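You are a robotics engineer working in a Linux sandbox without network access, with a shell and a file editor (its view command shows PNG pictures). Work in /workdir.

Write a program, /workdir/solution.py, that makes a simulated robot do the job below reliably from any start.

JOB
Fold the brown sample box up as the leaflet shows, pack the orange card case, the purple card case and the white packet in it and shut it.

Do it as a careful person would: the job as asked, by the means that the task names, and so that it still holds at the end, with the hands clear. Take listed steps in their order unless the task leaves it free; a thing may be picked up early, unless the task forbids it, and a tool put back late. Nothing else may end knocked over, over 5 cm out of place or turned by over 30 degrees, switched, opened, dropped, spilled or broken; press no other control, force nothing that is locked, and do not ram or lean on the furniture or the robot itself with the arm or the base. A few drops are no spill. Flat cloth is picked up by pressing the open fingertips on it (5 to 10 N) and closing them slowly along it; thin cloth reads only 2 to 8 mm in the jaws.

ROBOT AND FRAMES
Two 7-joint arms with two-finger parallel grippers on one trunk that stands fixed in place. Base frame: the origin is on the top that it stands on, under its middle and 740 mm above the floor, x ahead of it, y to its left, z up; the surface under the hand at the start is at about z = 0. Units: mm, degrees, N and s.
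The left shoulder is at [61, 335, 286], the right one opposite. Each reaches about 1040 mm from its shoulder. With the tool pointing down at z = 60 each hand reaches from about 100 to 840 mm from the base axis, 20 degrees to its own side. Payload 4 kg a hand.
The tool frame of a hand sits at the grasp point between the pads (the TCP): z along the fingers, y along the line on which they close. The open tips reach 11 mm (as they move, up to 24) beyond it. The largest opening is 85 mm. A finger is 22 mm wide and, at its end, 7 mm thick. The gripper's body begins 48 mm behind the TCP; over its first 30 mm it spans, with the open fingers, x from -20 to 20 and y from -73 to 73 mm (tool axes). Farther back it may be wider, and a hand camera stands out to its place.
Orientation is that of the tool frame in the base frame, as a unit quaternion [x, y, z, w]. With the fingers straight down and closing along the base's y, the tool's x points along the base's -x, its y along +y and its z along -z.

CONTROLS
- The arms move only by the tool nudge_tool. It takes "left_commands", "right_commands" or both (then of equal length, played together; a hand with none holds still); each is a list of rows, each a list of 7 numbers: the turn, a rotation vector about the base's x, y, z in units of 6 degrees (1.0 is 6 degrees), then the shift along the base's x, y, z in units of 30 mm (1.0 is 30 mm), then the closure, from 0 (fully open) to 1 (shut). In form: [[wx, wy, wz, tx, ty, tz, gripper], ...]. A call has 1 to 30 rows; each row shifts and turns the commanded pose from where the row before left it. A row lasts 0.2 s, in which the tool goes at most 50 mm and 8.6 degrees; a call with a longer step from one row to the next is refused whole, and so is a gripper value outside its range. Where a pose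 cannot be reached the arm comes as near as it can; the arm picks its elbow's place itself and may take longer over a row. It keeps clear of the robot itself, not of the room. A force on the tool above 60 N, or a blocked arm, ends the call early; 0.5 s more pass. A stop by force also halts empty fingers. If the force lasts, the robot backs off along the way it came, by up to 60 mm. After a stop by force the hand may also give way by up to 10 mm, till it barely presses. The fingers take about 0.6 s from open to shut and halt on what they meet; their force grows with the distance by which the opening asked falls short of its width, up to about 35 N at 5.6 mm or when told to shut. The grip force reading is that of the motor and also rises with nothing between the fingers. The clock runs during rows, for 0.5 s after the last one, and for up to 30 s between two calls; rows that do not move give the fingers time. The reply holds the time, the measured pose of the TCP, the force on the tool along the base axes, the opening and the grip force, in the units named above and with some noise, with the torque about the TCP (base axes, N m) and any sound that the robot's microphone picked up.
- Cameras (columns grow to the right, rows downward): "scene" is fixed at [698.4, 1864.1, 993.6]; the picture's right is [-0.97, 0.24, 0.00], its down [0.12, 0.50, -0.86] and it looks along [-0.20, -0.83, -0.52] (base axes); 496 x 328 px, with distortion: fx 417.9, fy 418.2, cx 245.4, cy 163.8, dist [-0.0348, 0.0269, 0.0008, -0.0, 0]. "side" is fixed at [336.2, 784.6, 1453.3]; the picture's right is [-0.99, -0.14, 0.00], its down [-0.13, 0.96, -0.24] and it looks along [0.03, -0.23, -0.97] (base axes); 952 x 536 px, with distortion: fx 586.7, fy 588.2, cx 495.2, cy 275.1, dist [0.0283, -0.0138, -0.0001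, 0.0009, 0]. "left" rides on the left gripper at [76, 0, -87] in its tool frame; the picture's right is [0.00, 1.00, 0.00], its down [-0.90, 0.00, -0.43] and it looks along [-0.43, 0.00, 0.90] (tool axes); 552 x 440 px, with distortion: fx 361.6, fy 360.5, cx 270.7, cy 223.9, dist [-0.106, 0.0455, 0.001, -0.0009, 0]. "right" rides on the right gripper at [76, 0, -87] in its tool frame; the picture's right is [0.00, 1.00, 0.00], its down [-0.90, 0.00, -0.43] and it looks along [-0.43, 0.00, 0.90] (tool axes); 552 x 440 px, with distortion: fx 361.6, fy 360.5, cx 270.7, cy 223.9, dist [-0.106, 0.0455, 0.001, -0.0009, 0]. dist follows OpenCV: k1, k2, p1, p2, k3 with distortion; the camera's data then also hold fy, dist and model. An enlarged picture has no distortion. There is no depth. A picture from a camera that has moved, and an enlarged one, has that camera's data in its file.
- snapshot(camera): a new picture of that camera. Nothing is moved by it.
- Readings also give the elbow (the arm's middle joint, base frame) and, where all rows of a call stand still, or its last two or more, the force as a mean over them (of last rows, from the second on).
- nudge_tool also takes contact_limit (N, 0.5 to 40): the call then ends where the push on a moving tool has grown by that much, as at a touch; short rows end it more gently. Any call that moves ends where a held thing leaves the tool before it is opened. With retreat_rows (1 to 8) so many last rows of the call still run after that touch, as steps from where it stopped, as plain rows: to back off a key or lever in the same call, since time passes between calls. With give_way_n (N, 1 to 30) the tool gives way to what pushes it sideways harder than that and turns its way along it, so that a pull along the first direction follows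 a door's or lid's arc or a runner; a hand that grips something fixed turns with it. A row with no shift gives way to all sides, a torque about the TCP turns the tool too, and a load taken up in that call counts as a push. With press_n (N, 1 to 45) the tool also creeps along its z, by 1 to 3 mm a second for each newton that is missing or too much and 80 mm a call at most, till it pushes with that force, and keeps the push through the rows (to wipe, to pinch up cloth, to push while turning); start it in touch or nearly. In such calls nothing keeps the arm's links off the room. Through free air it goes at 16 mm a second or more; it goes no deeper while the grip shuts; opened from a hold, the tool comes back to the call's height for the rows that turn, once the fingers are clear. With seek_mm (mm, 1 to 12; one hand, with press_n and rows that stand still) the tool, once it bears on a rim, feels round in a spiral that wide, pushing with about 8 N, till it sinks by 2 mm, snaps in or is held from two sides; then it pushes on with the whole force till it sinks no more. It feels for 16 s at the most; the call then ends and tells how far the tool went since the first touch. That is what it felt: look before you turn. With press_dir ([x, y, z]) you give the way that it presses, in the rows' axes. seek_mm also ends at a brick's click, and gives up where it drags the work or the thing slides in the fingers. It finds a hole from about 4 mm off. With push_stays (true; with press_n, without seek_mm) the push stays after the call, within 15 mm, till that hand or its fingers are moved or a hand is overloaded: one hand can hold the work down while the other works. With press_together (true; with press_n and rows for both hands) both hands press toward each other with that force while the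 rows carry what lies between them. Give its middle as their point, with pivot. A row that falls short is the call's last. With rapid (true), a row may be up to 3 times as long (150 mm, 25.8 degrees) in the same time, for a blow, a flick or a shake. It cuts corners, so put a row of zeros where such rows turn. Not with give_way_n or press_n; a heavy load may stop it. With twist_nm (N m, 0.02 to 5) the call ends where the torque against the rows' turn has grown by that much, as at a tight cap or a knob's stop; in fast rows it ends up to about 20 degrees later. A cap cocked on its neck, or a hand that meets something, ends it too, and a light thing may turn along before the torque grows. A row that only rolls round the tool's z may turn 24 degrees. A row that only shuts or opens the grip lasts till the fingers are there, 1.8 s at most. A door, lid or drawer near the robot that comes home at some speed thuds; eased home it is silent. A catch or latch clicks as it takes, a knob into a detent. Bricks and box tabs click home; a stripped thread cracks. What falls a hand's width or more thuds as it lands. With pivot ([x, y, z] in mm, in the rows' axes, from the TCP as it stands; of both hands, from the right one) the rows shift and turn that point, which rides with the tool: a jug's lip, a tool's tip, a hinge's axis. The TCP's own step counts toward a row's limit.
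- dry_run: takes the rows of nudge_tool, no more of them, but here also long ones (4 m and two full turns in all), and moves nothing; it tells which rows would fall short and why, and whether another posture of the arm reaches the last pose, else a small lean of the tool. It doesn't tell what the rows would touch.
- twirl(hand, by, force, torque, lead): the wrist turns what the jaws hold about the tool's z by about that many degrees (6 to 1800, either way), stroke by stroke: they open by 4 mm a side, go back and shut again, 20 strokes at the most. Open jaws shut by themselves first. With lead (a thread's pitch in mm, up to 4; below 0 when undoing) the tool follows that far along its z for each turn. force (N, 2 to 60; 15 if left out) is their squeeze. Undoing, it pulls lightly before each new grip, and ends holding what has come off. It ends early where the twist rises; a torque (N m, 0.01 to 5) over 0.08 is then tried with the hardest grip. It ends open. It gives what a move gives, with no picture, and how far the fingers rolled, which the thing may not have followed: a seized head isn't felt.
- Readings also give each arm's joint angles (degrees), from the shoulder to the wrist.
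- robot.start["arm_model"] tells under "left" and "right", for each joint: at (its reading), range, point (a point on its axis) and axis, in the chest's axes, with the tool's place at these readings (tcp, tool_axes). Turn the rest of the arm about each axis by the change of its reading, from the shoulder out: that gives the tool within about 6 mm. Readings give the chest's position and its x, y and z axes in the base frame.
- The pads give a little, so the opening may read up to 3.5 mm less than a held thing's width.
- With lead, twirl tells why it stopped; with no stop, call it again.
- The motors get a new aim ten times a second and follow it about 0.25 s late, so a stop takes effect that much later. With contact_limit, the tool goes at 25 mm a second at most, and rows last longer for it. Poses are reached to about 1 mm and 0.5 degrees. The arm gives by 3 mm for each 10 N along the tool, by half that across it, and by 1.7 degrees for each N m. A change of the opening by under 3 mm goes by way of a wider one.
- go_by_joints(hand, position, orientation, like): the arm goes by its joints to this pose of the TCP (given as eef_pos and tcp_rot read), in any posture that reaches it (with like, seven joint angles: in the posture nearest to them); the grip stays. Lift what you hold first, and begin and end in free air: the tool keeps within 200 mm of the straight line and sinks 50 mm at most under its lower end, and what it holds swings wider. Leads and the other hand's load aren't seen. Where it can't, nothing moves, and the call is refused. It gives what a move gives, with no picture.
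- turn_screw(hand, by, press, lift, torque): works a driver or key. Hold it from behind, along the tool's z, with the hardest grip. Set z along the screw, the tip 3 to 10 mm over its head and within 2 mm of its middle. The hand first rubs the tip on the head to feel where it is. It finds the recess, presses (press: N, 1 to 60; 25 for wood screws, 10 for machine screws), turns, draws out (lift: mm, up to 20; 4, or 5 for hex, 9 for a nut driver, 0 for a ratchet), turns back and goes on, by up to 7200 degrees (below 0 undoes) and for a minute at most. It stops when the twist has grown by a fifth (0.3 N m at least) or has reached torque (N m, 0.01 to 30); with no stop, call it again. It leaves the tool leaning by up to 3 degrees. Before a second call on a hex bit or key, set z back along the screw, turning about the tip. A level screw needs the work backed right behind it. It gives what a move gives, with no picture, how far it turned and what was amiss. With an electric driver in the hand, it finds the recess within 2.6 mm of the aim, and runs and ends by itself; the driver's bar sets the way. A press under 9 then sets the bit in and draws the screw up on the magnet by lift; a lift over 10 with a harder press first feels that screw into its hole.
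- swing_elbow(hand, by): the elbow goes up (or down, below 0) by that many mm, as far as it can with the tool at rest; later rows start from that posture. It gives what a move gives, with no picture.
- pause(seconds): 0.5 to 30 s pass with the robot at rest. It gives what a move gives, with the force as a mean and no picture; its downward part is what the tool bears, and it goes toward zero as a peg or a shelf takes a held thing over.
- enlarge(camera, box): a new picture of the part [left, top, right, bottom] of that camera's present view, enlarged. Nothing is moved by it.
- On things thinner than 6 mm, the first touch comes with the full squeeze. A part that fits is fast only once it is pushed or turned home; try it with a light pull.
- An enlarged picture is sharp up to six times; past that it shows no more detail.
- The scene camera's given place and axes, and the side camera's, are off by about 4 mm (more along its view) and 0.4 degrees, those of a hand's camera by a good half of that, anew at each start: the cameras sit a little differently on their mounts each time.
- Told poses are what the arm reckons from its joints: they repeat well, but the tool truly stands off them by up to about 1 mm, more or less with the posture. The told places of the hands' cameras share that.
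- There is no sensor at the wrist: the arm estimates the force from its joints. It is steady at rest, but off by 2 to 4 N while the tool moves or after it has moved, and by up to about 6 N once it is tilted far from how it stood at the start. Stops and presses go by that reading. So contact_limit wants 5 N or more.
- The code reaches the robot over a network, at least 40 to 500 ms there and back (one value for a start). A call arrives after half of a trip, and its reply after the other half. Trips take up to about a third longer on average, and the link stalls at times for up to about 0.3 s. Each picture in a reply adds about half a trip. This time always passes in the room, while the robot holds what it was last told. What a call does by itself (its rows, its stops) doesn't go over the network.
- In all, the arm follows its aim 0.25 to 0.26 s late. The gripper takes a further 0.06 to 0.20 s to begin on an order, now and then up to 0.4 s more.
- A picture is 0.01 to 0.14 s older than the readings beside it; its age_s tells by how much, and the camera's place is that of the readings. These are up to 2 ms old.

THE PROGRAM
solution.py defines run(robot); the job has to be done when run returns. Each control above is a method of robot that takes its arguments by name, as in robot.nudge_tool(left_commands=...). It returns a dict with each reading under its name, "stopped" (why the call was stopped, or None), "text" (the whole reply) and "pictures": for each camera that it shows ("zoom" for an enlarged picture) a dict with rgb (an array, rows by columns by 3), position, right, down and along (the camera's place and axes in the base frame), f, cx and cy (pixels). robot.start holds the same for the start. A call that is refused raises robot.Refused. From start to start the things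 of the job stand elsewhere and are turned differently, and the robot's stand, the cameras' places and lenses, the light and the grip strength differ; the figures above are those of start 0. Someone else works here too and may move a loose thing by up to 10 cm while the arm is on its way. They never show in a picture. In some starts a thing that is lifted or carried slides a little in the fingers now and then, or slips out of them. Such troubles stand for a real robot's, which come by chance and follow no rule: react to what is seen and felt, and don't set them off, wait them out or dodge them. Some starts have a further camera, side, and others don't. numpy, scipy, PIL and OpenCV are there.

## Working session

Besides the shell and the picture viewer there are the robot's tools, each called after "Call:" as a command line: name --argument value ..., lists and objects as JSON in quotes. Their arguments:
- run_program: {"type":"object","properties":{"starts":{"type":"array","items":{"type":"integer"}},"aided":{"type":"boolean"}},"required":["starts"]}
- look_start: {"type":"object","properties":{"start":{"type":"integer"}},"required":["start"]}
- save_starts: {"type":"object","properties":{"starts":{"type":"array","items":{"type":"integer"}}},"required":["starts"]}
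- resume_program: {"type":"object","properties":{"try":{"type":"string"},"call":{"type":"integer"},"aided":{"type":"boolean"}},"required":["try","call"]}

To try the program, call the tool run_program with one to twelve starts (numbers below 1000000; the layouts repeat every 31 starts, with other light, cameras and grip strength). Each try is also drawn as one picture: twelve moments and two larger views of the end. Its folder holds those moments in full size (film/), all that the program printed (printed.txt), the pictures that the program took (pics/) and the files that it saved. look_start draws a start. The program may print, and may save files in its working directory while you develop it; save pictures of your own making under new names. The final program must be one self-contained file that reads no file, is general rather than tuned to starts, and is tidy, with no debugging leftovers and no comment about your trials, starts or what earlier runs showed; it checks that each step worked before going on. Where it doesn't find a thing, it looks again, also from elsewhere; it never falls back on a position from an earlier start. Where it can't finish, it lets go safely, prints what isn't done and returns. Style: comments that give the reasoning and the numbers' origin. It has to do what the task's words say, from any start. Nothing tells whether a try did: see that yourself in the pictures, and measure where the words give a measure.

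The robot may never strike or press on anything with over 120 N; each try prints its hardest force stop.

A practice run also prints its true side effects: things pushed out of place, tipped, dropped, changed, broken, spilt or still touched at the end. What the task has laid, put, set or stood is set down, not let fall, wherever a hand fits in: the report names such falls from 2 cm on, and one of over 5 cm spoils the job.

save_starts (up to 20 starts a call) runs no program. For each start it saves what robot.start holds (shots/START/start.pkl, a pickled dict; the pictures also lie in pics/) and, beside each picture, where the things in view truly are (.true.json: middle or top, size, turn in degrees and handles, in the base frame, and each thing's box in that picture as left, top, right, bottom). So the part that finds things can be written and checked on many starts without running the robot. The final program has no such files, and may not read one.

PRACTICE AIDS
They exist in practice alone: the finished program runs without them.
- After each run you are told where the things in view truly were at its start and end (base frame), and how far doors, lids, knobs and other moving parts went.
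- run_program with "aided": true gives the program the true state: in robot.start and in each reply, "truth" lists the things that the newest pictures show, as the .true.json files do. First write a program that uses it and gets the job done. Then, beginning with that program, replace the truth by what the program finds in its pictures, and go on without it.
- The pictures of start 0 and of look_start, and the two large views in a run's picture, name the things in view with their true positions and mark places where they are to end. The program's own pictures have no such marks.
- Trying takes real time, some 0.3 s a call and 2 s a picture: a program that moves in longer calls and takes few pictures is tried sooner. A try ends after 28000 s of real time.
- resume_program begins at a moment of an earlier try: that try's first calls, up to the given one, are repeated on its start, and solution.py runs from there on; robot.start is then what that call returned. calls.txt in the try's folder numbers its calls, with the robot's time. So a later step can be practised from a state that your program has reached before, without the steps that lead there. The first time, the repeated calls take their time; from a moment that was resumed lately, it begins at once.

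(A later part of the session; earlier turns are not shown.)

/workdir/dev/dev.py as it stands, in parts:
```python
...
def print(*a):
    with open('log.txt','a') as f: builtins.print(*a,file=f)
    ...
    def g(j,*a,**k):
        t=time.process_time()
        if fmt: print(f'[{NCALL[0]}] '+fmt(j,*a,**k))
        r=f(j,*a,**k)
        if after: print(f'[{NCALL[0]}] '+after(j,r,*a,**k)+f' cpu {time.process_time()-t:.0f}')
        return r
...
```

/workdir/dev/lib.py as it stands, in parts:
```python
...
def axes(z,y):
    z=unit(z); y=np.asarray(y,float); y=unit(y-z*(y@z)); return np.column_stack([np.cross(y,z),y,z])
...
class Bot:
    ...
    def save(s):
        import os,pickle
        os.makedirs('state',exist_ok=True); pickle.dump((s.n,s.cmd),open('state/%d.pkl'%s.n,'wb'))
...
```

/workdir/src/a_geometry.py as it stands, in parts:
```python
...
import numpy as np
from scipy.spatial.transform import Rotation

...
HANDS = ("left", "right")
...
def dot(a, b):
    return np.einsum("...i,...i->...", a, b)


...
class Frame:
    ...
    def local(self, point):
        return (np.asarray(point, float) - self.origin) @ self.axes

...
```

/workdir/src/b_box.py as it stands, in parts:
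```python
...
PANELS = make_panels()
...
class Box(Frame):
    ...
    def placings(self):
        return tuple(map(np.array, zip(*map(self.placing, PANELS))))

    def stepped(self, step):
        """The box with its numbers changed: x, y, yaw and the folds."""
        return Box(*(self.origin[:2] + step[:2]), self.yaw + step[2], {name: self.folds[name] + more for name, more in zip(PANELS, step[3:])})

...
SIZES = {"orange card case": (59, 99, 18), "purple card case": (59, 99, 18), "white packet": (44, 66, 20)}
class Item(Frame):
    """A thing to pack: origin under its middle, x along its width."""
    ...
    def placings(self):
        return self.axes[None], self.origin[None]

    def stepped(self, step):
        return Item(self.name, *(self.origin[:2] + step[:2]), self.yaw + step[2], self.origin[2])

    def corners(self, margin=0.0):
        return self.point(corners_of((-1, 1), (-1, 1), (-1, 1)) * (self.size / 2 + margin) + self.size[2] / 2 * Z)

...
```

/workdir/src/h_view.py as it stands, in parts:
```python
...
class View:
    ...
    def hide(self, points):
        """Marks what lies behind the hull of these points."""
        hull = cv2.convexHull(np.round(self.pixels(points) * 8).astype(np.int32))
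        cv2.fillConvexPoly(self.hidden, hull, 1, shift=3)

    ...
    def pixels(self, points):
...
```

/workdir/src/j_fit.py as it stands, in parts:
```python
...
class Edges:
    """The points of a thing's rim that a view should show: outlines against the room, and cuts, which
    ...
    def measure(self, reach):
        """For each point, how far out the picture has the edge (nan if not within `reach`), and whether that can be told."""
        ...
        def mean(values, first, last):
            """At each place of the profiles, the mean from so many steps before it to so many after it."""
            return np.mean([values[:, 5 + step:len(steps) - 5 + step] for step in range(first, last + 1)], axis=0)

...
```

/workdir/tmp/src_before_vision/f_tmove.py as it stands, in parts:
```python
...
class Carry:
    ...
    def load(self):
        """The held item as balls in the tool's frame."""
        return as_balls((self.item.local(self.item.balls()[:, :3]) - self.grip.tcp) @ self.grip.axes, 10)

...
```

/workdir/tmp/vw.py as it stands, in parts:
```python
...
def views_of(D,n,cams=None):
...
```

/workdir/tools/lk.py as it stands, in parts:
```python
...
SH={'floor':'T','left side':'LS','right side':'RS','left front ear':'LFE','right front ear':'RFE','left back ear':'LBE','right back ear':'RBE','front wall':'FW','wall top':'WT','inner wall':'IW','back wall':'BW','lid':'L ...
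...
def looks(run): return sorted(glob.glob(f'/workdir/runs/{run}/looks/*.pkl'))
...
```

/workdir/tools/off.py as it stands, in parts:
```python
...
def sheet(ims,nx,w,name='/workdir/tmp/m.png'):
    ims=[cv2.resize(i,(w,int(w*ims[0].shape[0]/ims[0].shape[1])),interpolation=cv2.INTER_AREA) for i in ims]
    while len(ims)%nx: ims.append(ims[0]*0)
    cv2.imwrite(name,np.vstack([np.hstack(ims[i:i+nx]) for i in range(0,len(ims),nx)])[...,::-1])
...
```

View /workdir/tmp/m.png

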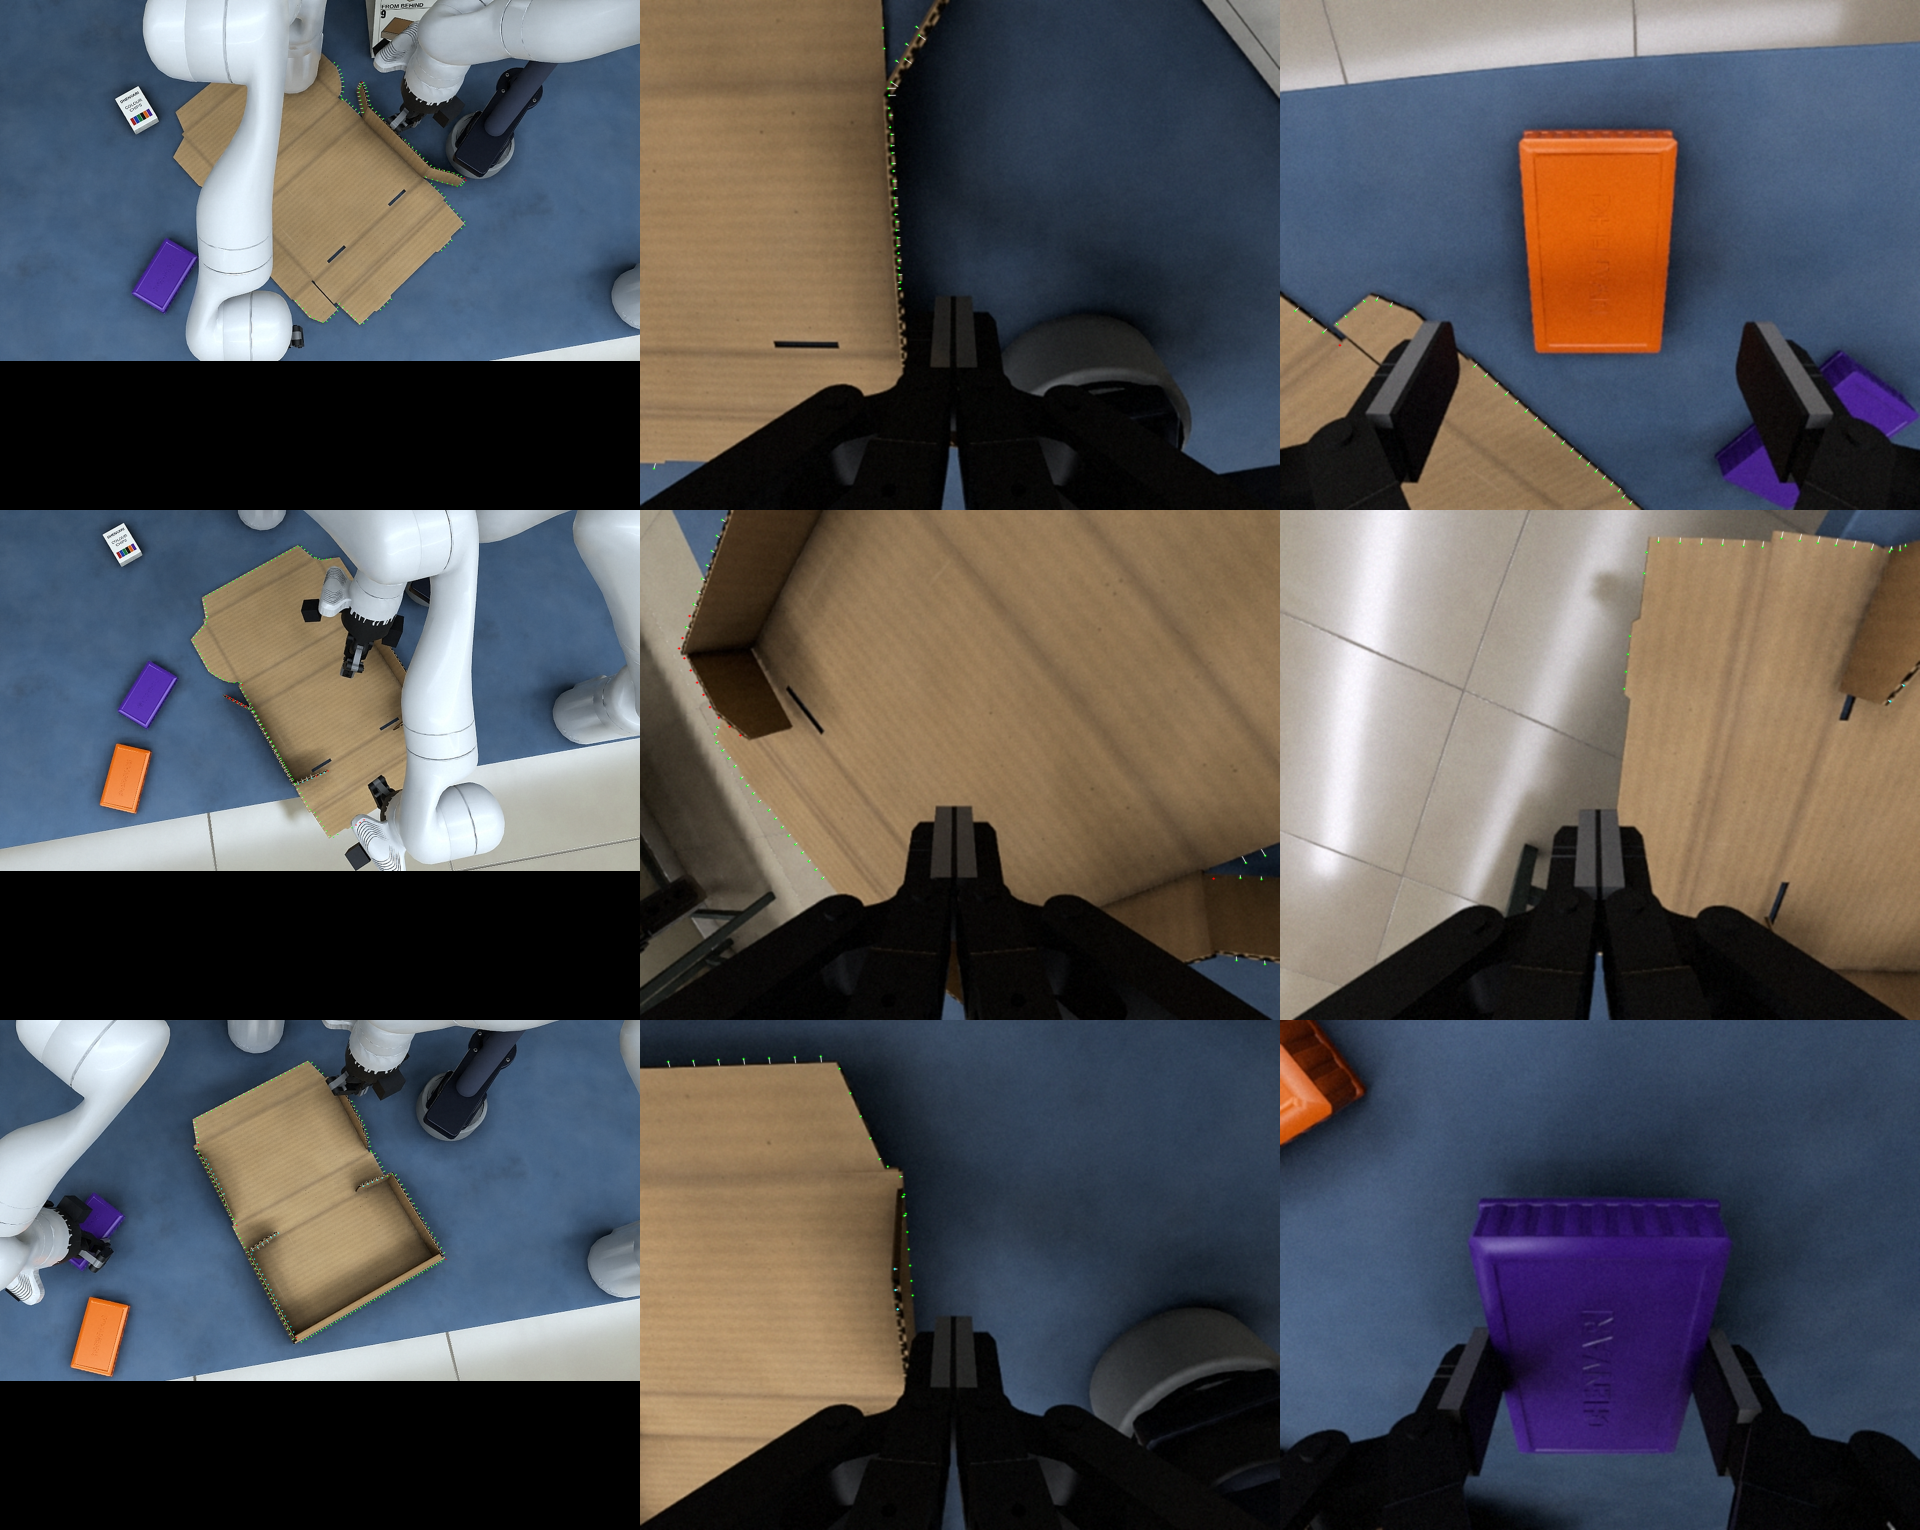

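```bash
cd /workdir; cat >> src/j_fit.py <<'E'


def agreement(thing, views, slabs=None, slack=0.0):
    """How many points of the rim the pictures bear out, and how many they could. `slack` is
    how far off each of the thing's numbers may be."""
    matched = asked = 0.0
    for view in views:
        edges = Edges(thing, view, slabs)
        if len(edges.points):
            reach = 2.0 + (np.abs(edges.levers) * slack).sum(axis=1)
            found, told = edges.measure(reach)
            matched += edges.weight @ np.nan_to_num(told * (1 - 0.5 * (found / (reach + edges.grain)) ** 2))
            asked += edges.weight @ told
    return matched, asked


def merit(thing, views, slabs=None, slack=0.0):
    """Of the right edges about 9 in 10 are found, and of wrong ones 1 in 5."""
    matched, asked = agreement(thing, views, slabs, slack)
    return matched - 0.5 * asked


class Cameras:
    """What is known of how the cameras sit off their told places: six errors each, and their covariance."""

    def __init__(self, names, errors=None, doubt=None):
        self.names = list(names)
        self.errors = np.zeros(6 * len(self.names)) if errors is None else errors
        # The task's figures: 4 mm (more along the view) and 0.4 degrees, and a good half of that on the hands.
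        self.usual = np.concatenate([np.array([4, 4, 7, 0.4, 0.4, 0.4]) * (0.5 if name in HANDS else 1) for name in self.names])
        self.doubt = np.diag(self.usual ** 2) if doubt is None else doubt

    def part(self, name):
        return 6 * self.names.index(name) + np.arange(6)

    def correct(self, views):
        for view in views:
            view.correct(self.errors[self.part(view.camera)])

    def spread_out(self):
        """Between two looks the errors are let drift a little, since told poses are not quite true either."""
        return Cameras(self.names, self.errors, self.doubt + np.diag((0.04 * self.usual) ** 2))

    def fit(self, thing, spread, views):
        """Fits a thing, whose numbers are known to within `spread`, and the cameras to the edges in the
        views, in rounds of ever shorter reach. Returns the thing, its new spread and the cameras."""
        count = len(spread)
        prior = block_diag(np.diag(spread ** 2), self.doubt)
        firmness, step, known = np.linalg.inv(prior), np.zeros(len(prior)), 0 * prior
        for narrowing in (1, 0.3, 0.06, 0.01):
            guess, rows = thing.stepped(step[:count]), []
            Cameras(self.names, self.errors + step[count:]).correct(views)
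            for view in views:
                edges = Edges(guess, view)
                levers = np.zeros((len(edges.points), len(prior)))
                levers[:, :count], levers[:, count + self.part(view.camera)] = edges.levers, edges.camera_levers
                reach = 2 + 2.5 * np.sqrt(dot(levers @ (narrowing * prior + known), levers))
                rows.append(np.column_stack([edges.measure(reach)[0], reach, 0.5 + 0.4 * edges.grain, edges.weight, levers]))
            rows = np.vstack(rows)
            rows = rows[np.isfinite(rows[:, 0])]
            (found, reach, noise, weight), levers = rows[:, :4].T, rows[:, 4:]
            wanted = found + levers @ step
            for tolerance in (0.5, 0.25, 0.12, 0, 0):
                # Neighbours along an edge share their errors, so five of them count as one.
                trust = weight / (5 * noise ** 2) / (1 + ((wanted - levers @ step) / (2 * noise + tolerance * reach)) ** 2) ** 2
                known = np.linalg.inv(firmness + (levers.T * trust) @ levers)
                step = known @ (levers.T @ (trust * wanted))
        cameras = Cameras(self.names, self.errors + step[count:], known[count:, count:])
        cameras.correct(views)
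        return thing.stepped(step[:count]), np.sqrt(np.diag(known)[:count]), cameras
E
sed -i 's/^from scipy.spatial.transform import Rotation/from scipy.linalg import block_diag\nfrom scipy.spatial.transform import Rotation/' src/a_geometry.py
cd tmp; cat > v7.py <<'E'
# fit from the true state: accuracy of the fit itself
from vw import *
def hide_items(V,D):
    for k in SIZES:
        t=D['truth'].get(k)
        if t:
            it=Item(k,*t['centre'][:2],t['yaw'],t['foot_top_z'][0])
            for v in V:
                P=it.corners(3)
                if ((P-v.position)@v.axes[2]).min()>0: v.hide(P)
if __name__=='__main__':
  for n in map(int,sys.argv[1:]):
    C=Cameras(['scene','side','left','right']); E=[]; t0=time.time()
    for i,f in enumerate(looks(f'078_start{n}')[:58]):
        D=load(f); V=views_of(D,n); hide_items(V,D); B=D['true']
        C=C.spread_out(); C.correct(V)
        F,s,C=C.fit(B,np.r_[4,4,1.5,[.3]+[3]*14],V); m,a=agreement(F,V)
        d=B.local(F.origin); E.append([*d[:2],F.yaw-B.yaw])
        if len(sys.argv)==2: print(i,f'{d[0]:.1f} {d[1]:.1f} {F.yaw-B.yaw:.2f} s{s[:3].round(1).tolist()} {m/a:.2f}/{a:.0f}',' '.join(f'{SH[k]}{B.folds[k]:.0f}{F.folds[k]-B.folds[k]:+.0f}' for k in PANELS if abs(F.folds[k]-B.folds[k])>2.5))
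    E=np.array(E); print(n,'rms',np.sqrt((E**2).mean(0)).round(2),'mean',E.mean(0).round(2),'max',np.abs(E).max(0).round(1),'t',round((time.time()-t0)/len(E),2)); print(C.errors.reshape(-1,6).round(1).tolist())
E
timeout 500 python3 v7.py 3
```

```text
0 -0.8 0.1 -0.06 s[1.5, 2.4, 0.3] 0.99/234 
1 -0.7 0.0 -0.06 s[1.4, 2.1, 0.2] 0.98/189 
2 -0.7 -0.0 -0.07 s[1.3, 1.5, 0.2] 0.95/221 
3 -0.3 -0.1 0.12 s[1.2, 1.3, 0.2] 0.94/203 
4 -0.2 -0.0 0.09 s[1.2, 1.3, 0.2] 0.95/224 
5 -0.2 0.1 0.10 s[1.1, 1.2, 0.2] 0.95/236 
6 0.3 0.1 0.18 s[0.8, 1.0, 0.1] 0.92/312 
7 0.4 -0.1 0.14 s[0.7, 0.6, 0.1] 0.97/328 
8 0.0 -0.3 0.04 s[0.7, 0.7, 0.1] 0.98/209 
9 0.1 -0.1 -0.05 s[0.8, 0.8, 0.1] 0.98/182 
10 -0.4 0.1 -0.03 s[0.8, 0.8, 0.1] 0.98/212 
11 -0.4 -0.6 0.02 s[0.7, 0.6, 0.1] 0.95/265 
12 -0.3 -0.6 0.04 s[0.7, 0.7, 0.1] 0.93/234 
13 -0.4 -0.4 -0.02 s[0.6, 0.6, 0.1] 0.93/293 LFE83+5
14 -0.8 -0.6 0.04 s[0.4, 0.5, 0.1] 0.89/345 
15 -0.8 -0.6 0.02 s[0.5, 0.5, 0.1] 0.87/288 
16 -0.8 -0.4 -0.03 s[0.4, 0.5, 0.1] 0.90/275 
17 -0.5 -0.9 -0.00 s[0.5, 0.5, 0.1] 0.88/295 
18 -0.4 -0.8 -0.03 s[0.5, 0.5, 0.1] 0.85/276 
19 -0.2 -0.8 -0.03 s[0.4, 0.5, 0.1] 0.87/310 
20 -0.8 -0.9 -0.11 s[0.4, 0.5, 0.1] 0.86/272 
21 -0.9 -0.5 0.01 s[0.4, 0.5, 0.1] 0.89/265 
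22 -0.6 -1.1 0.01 s[0.6, 0.7, 0.1] 0.91/247 LFE83-3
23 -0.6 -0.6 -0.19 s[0.4, 0.5, 0.1] 0.89/412 LFE83+4
24 -0.4 -0.7 -0.02 s[0.5, 0.5, 0.1] 0.88/371 LFE83+4 RFE82-3
25 0.0 -0.6 0.34 s[0.6, 0.7, 0.1] 0.92/300 LS90+4
26 -0.0 -0.5 -0.04 s[0.5, 0.5, 0.1] 0.95/285 LS90+4
27 0.2 -0.4 0.04 s[0.5, 0.5, 0.1] 0.97/239 LS90+4
28 0.5 -0.4 0.06 s[0.4, 0.5, 0.1] 0.93/273 LS90+4
29 -0.3 0.4 0.01 s[0.5, 0.4, 0.1] 0.95/205 
30 -0.3 0.5 -0.01 s[0.5, 0.5, 0.1] 0.95/181 
31 -0.6 0.7 -0.08 s[0.4, 0.4, 0.1] 0.92/229 
32 -1.1 0.5 -0.18 s[0.4, 0.5, 0.1] 0.92/357 
33 -1.1 0.7 -0.17 s[0.5, 0.6, 0.1] 0.93/318 
34 -1.5 0.1 -0.27 s[0.5, 0.6, 0.1] 0.94/276 
35 -1.3 0.2 -0.21 s[0.5, 0.5, 0.1] 0.92/279 
36 -0.3 0.8 0.19 s[0.5, 0.5, 0.1] 0.94/281 
37 -0.1 0.2 0.05 s[0.5, 0.5, 0.1] 0.93/281 LS90+3
38 0.4 0.4 0.13 s[0.5, 0.4, 0.1] 0.95/238 LS90+3
39 -0.2 0.1 -0.00 s[0.5, 0.5, 0.1] 0.93/283 LS90+3
40 -0.2 0.2 -0.01 s[0.5, 0.5, 0.1] 0.94/267 LS90+3
41 0.0 0.1 -0.13 s[0.6, 0.5, 0.2] 0.95/220 LS90+3
42 0.0 0.2 -0.13 s[0.6, 0.5, 0.1] 0.93/229 LS90+3
43 -0.3 0.1 -0.11 s[0.5, 0.5, 0.1] 0.95/268 LS90+3
44 -0.0 0.1 -0.10 s[0.5, 0.5, 0.1] 0.95/218 LS90+3
45 0.0 0.2 -0.08 s[0.5, 0.5, 0.1] 0.93/210 LS90+3
46 -0.6 0.4 -0.17 s[0.5, 0.5, 0.1] 0.94/311 LS90+3 LW91+5
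47 -0.6 0.4 -0.18 s[0.6, 0.6, 0.1] 0.94/285 LS90+3 LW91+5
48 -0.6 0.3 -0.17 s[0.5, 0.5, 0.1] 0.94/312 LS90+4 LW91+5
49 -0.1 0.5 0.13 s[0.5, 0.6, 0.1] 0.87/339 
50 -0.5 -0.1 -0.04 s[0.5, 0.4, 0.1] 0.92/293 RBE83-3
51 -0.5 0.1 0.02 s[0.6, 0.5, 0.1] 0.89/230 
52 -1.3 0.3 -0.47 s[0.5, 0.5, 0.1] 0.96/234 
53 -1.3 0.5 -0.49 s[0.6, 0.6, 0.1] 0.96/220 
54 -0.4 0.7 0.04 s[0.6, 0.6, 0.1] 0.95/337 RBE83-3
55 -0.5 0.8 0.03 s[0.6, 0.6, 0.1] 0.92/295 
56 -0.4 0.7 0.02 s[0.5, 0.6, 0.1] 0.91/314 
57 -0.4 0.7 0.04 s[0.6, 0.6, 0.1] 0.95/343 RBE83-3
3 rms [0.59 0.49 0.14] mean [-0.41 -0.02 -0.03] max [1.5 1.1 0.5] t 0.16
[[-3.0, 4.3, 1.0, 0.4, 0.1, 0.0], [-0.9, 3.8, 0.4, 0.2, 0.3, 0.0], [0.2, -0.2, -4.2, -0.1, 0.0, -0.0], [-1.0, 0.8, 0.3, -0.2, -0.1, -0.0]]
```

```bash
cd /workdir/tmp; (timeout 500 python3 v7.py 0 1 6 25 7 > o1.txt &  timeout 500 python3 v7.py 14 12 16 13 > o2.txt; wait); cat o1.txt o2.txt
```

```text
0 rms [0.36 0.54 0.11] mean [-0.07 -0.33 -0.02] max [0.7 1.2 0.3] t 0.18
[[1.7, 5.7, -5.0, -0.1, -0.0, -0.0], [-0.7, 1.4, -0.5, 0.0, 0.1, -0.1], [0.1, -0.7, -3.1, -0.1, 0.2, -0.2], [0.7, 0.4, 0.8, 0.1, -0.2, 0.0]]
1 rms [0.55 0.55 0.09] mean [ 0.23 -0.3  -0.05] max [1.  1.5 0.2] t 0.17
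[[-1.6, 1.4, -8.7, 0.4, 0.3, 0.1], [1.1, 3.5, 6.2, -0.1, 0.0, -0.4], [-1.4, -1.6, 2.5, 0.1, 0.2, -0.1], [-0.2, 2.3, 1.7, -0.3, 0.0, -0.2]]
6 rms [0.6  0.32 0.14] mean [-0.13  0.01 -0.05] max [1.4 0.8 0.4] t 0.16
[[-2.9, 3.8, 6.4, 0.2, -0.6, -0.1], [1.1, -0.6, 6.4, 0.1, 0.1, -0.2], [0.0, -1.6, -1.3, 0.1, 0.3, -0.0], [-0.7, -0.6, 2.7, -0.2, 0.1, -0.2]]
25 rms [0.49 0.65 0.08] mean [ 0.15 -0.16  0.01] max [1.3 1.5 0.3] t 0.17
[[-2.9, 3.0, 6.5, -0.1, 0.1, -0.5], [0.8, -3.6, 5.0, -0.2, 0.1, 0.1], [2.2, 2.3, -0.1, -0.1, -0.1, -0.0], [0.2, -0.9, -0.6, 0.2, -0.1, 0.1]]
7 rms [0.39 0.44 0.24] mean [ 0.   -0.29 -0.13] max [1.2 1.3 0.6] t 0.19
[[3.1, 3.5, -0.9, 0.3, 0.1, 0.1], [-5.0, 1.7, 6.1, -0.1, -0.1, -0.4], [-1.2, -1.2, 1.7, 0.1, 0.1, -0.3], [-1.7, 1.5, 0.4, -0.0, 0.1, -0.2]]
14 rms [0.43 0.5  0.1 ] mean [-0.08  0.    0.01] max [1.1 1.3 0.3] t 0.17
[[-2.6, 5.0, -6.0, 0.0, 0.0, -0.2], [1.7, -0.7, 2.8, -0.0, -0.3, -0.1], [1.2, -0.9, -1.9, 0.2, 0.2, -0.2], [-0.9, 1.0, -2.2, 0.0, 0.0, -0.2]]
12 rms [0.53 0.39 0.14] mean [ 0.17 -0.05  0.01] max [1.4 0.8 0.4] t 0.17
[[-5.3, 4.0, -1.0, 0.1, 0.4, 0.2], [-0.8, 4.8, -0.8, 0.1, 0.1, 0.2], [1.1, -2.3, 2.5, -0.0, 0.1, 0.0], [1.5, -0.7, 0.5, 0.1, 0.2, 0.1]]
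16 rms [0.47 0.56 0.15] mean [-0.2  -0.38  0.06] max [1.2 1.1 0.4] t 0.17
[[1.0, 1.2, -3.8, -0.2, 0.3, 0.0], [0.4, 4.8, 1.8, -0.0, -0.1, -0.1], [-1.5, 0.6, 6.0, -0.0, 0.0, -0.1], [-1.3, 0.4, -1.2, 0.0, 0.1, 0.0]]
13 rms [0.35 0.77 0.12] mean [-0.13 -0.54 -0.05] max [1.1 1.6 0.3] t 0.17
[[-1.1, 2.3, 9.4, 0.1, -0.7, -0.2], [-2.7, 0.6, 2.1, -0.0, 0.2, -0.2], [-1.3, -0.1, 5.5, -0.2, -0.1, 0.1], [1.0, -0.6, 1.0, -0.1, -0.2, 0.2]]
```

```bash
cd /workdir/tmp; cat > v8.py <<'E'
# residual statistics at the true folds (pose and cameras fitted)
from v7 import *
R=[]
for n in map(int,sys.argv[1:]):
    C=Cameras(['scene','side','left','right'])
    for i,f in enumerate(looks(f'078_start{n}')[:58]):
        D=load(f); V=views_of(D,n); hide_items(V,D); B=D['true']
        C=C.spread_out(); C.correct(V)
        F,s,C=C.fit(B,np.r_[1,1,.4,[.3]*15],V)
        if i<8 or D['tilt']: continue
        for v in V:
            E=Edges(F,v); o,t=E.measure(4+0*E.grain); up=np.abs(F.placings()[0][E.slab,2,2])<.7
            R.append(np.column_stack([o,t,E.band,E.cut,E.half,up,E.grain,E.slab,np.full(len(o),v.camera in HANDS),E.points[:,2],Edges.__dict__.get('x',0)+0*o,BUILDS[BOX].cut[0]+0*o]))
np.save(f'res{sys.argv[1]}.npy',np.vstack(R))
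E
(timeout 500 python3 v8.py 0 1 7 &  timeout 500 python3 v8.py 3 12 13; wait); python3 - <<'E'
from lk import *
R=np.vstack([np.load('res0.npy'),np.load('res3.npy')]); R=R[R[:,1]>0]
for hand in (1,0):
  for up in (0,1):
    for band,cut in ((0,0),(0,1),(1,1)):
      o=f'hand{hand} up{up} band{band} cut{cut}: '
      for lo,hi in ((0,.4),(.4,.8),(.8,1.2),(1.2,1.4),(1.4,1.6)):
        m=(R[:,8]==hand)&(R[:,5]==up)&(R[:,2]==band)&(R[:,3]==cut)&(R[:,4]>=lo)&(R[:,4]<hi); x=R[m,0]
        if m.sum()>30: o+=f' [{lo}] n{m.sum()} f{np.isfinite(x).mean():.2f} {np.nanmedian(x):+.2f}±{1.48*np.nanmedian(np.abs(x-np.nanmedian(x))):.2f}'
      print(o)
for k,name in enumerate(PANELS):
    o=f'{name:16s}'
    for up in (0,1):
      for top in (0,1):
        m=(R[:,7]==k)&(R[:,5]==up)&(R[:,2]==0)&((R[:,9]>30)==top); x=R[m,0]
        if m.sum()>30: o+=f' up{up} top{top} n{m.sum()} f{np.isfinite(x).mean():.2f} {np.nanmedian(x):+.2f}'
    print(o)
E
```

```text
hand1 up0 band0 cut0:  [0] n1786 f0.96 +0.14±0.35 [0.4] n932 f0.96 +0.02±0.32 [0.8] n1608 f0.97 -0.05±0.27 [1.2] n1002 f0.97 +0.02±0.26 [1.4] n359 f0.92 +0.06±0.30
hand1 up0 band0 cut1:  [0] n1052 f0.99 +0.09±0.39 [0.4] n664 f0.99 +0.04±0.34 [0.8] n386 f0.98 -0.02±0.31 [1.2] n73 f0.99 +0.02±0.43 [1.4] n63 f0.97 -0.09±0.14
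hand1 up0 band1 cut1: 
hand1 up1 band0 cut0:  [0] n350 f0.84 +0.74±0.80 [0.4] n184 f0.87 -0.03±0.65 [0.8] n565 f0.90 +0.08±0.28 [1.2] n1229 f0.91 -0.20±0.38 [1.4] n2438 f0.96 -0.16±0.28
hand1 up1 band0 cut1:  [0] n112 f0.86 +0.15±0.49 [0.4] n205 f0.81 +0.05±0.31 [0.8] n744 f0.99 +0.31±0.30 [1.2] n593 f0.98 +0.35±0.28 [1.4] n1270 f0.99 +0.50±0.45
hand1 up1 band1 cut1:  [0.4] n32 f0.47 +0.09±0.18 [0.8] n427 f0.48 -0.34±0.56 [1.2] n534 f0.45 -0.21±0.68 [1.4] n817 f0.75 -0.25±0.68
hand0 up0 band0 cut0:  [0] n13319 f0.98 -0.03±0.27 [0.4] n6577 f0.99 -0.02±0.23 [0.8] n7173 f0.99 -0.10±0.28 [1.2] n1776 f1.00 -0.03±0.19
hand0 up0 band0 cut1:  [0] n6996 f0.99 -0.00±0.27 [0.4] n2482 f1.00 +0.06±0.26 [0.8] n5776 f1.00 +0.02±0.28 [1.2] n168 f1.00 +0.12±0.27
hand0 up0 band1 cut1: 
hand0 up1 band0 cut0:  [0] n629 f0.93 -0.16±0.50 [0.4] n801 f0.96 -0.11±0.39 [0.8] n2295 f0.98 +0.02±0.32 [1.2] n4146 f0.97 -0.19±0.32 [1.4] n6027 f0.93 -0.25±0.31
hand0 up1 band0 cut1:  [0] n457 f0.99 -0.22±0.28 [0.4] n1572 f0.97 +0.03±0.31 [0.8] n1675 f0.97 +0.19±0.24 [1.2] n2536 f0.99 +0.22±0.30 [1.4] n6557 f0.93 +0.46±0.33
hand0 up1 band1 cut1:  [0.8] n1398 f0.16 -0.46±1.14 [1.2] n2239 f0.13 -0.54±1.84 [1.4] n2645 f0.56 +0.23±3.10
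floor            up0 top0 n2591 f0.97 -0.19
front wall       up0 top0 n1749 f0.95 +0.21 up1 top0 n3116 f0.97 -0.09 up1 top1 n1839 f0.99 -0.53
wall top         up0 top0 n376 f1.00 +0.31 up0 top1 n1669 f1.00 +0.54 up1 top1 n77 f0.99 +0.32
inner wall       up0 top0 n6327 f0.99 +0.03 up1 top1 n1282 f0.96 +0.14
back wall        up0 top0 n4072 f0.94 -0.50
lid              up0 top0 n2620 f0.98 +0.37 up0 top1 n178 f0.99 +0.37
lid flap         up0 top0 n12288 f0.99 -0.00 up0 top1 n1124 f1.00 -0.04 up1 top1 n844 f1.00 -0.10
left side        up0 top0 n578 f0.97 +0.01 up1 top0 n3499 f0.96 -0.18 up1 top1 n4364 f0.98 +0.33
left front ear   up0 top0 n346 f1.00 +0.05 up1 top0 n1229 f0.89 -0.02 up1 top1 n891 f0.94 +0.30
left back ear    up0 top0 n282 f1.00 -0.13 up1 top0 n2564 f0.91 -0.15 up1 top1 n1454 f0.91 +0.37
left lid wing    up0 top0 n7916 f1.00 -0.07 up0 top1 n53 f1.00 +0.03 up1 top0 n424 f0.99 -0.13 up1 top1 n462 f0.97 +0.38
right side       up0 top0 n1559 f0.98 +0.04 up1 top0 n2027 f0.97 -0.20 up1 top1 n4144 f0.98 +0.25
right front ear  up0 top0 n910 f1.00 -0.06 up1 top0 n1068 f0.89 -0.03 up1 top1 n831 f0.92 +0.40
right back ear   up0 top0 n980 f0.99 -0.12 up1 top0 n2123 f0.89 -0.14 up1 top1 n1342 f0.94 +0.41
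right lid wing   up0 top0 n6516 f0.99 -0.08 up0 top1 n58 f1.00 -0.07 up1 top0 n178 f0.98 +0.04 up1 top1 n627 f0.98 +0.28
```

```bash
cd /workdir/tmp; cat > v9.py <<'E'
from v7 import *
ims=[]
for n in (0,3,7,12):
    L=looks(f'078_start{n}'); C=Cameras(['scene','side','left','right']); row={}
    for i in range(10,50,2):
        D=load(L[i]); V=views_of(D,n); hide_items(V,D); B=D['true']; C=C.spread_out(); C.correct(V)
        F,s,C=C.fit(B,np.r_[1,1,.4,[.3]*15],V)
        for v in V:
            E=Edges(F,v); k=np.flatnonzero(E.band)
            if len(k)>=4:
                j=k[len(k)//2]; g=np.arange(-25,25,.25)
                P=E.points[j]+g[:,None,None]*E.across[j]+g[None,:,None]*E.along[j]; px=v.pixels(P).astype(np.float32)
                im=cv2.remap(v.rgb,px,None,cv2.INTER_CUBIC); im[100,:8]=255; cv2.putText(im,f'{v.camera} {SH[list(PANELS)[E.slab[j]]]} h{E.half[j]:.1f}',(2,12),0,.4,(255,255,255))
                row.setdefault(v.camera,[]).append(im)
    for c,k in (('scene',2),('side',3),('left',2),('right',2)):
        r=row.get(c,[np.zeros((200,200,3),np.uint8)]); ims+=[r[int(x)] for x in np.linspace(0,len(r)-1,k)]
sheet(ims,9,200)
E
timeout 300 python3 v9.py
```

```text
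(no output)
```

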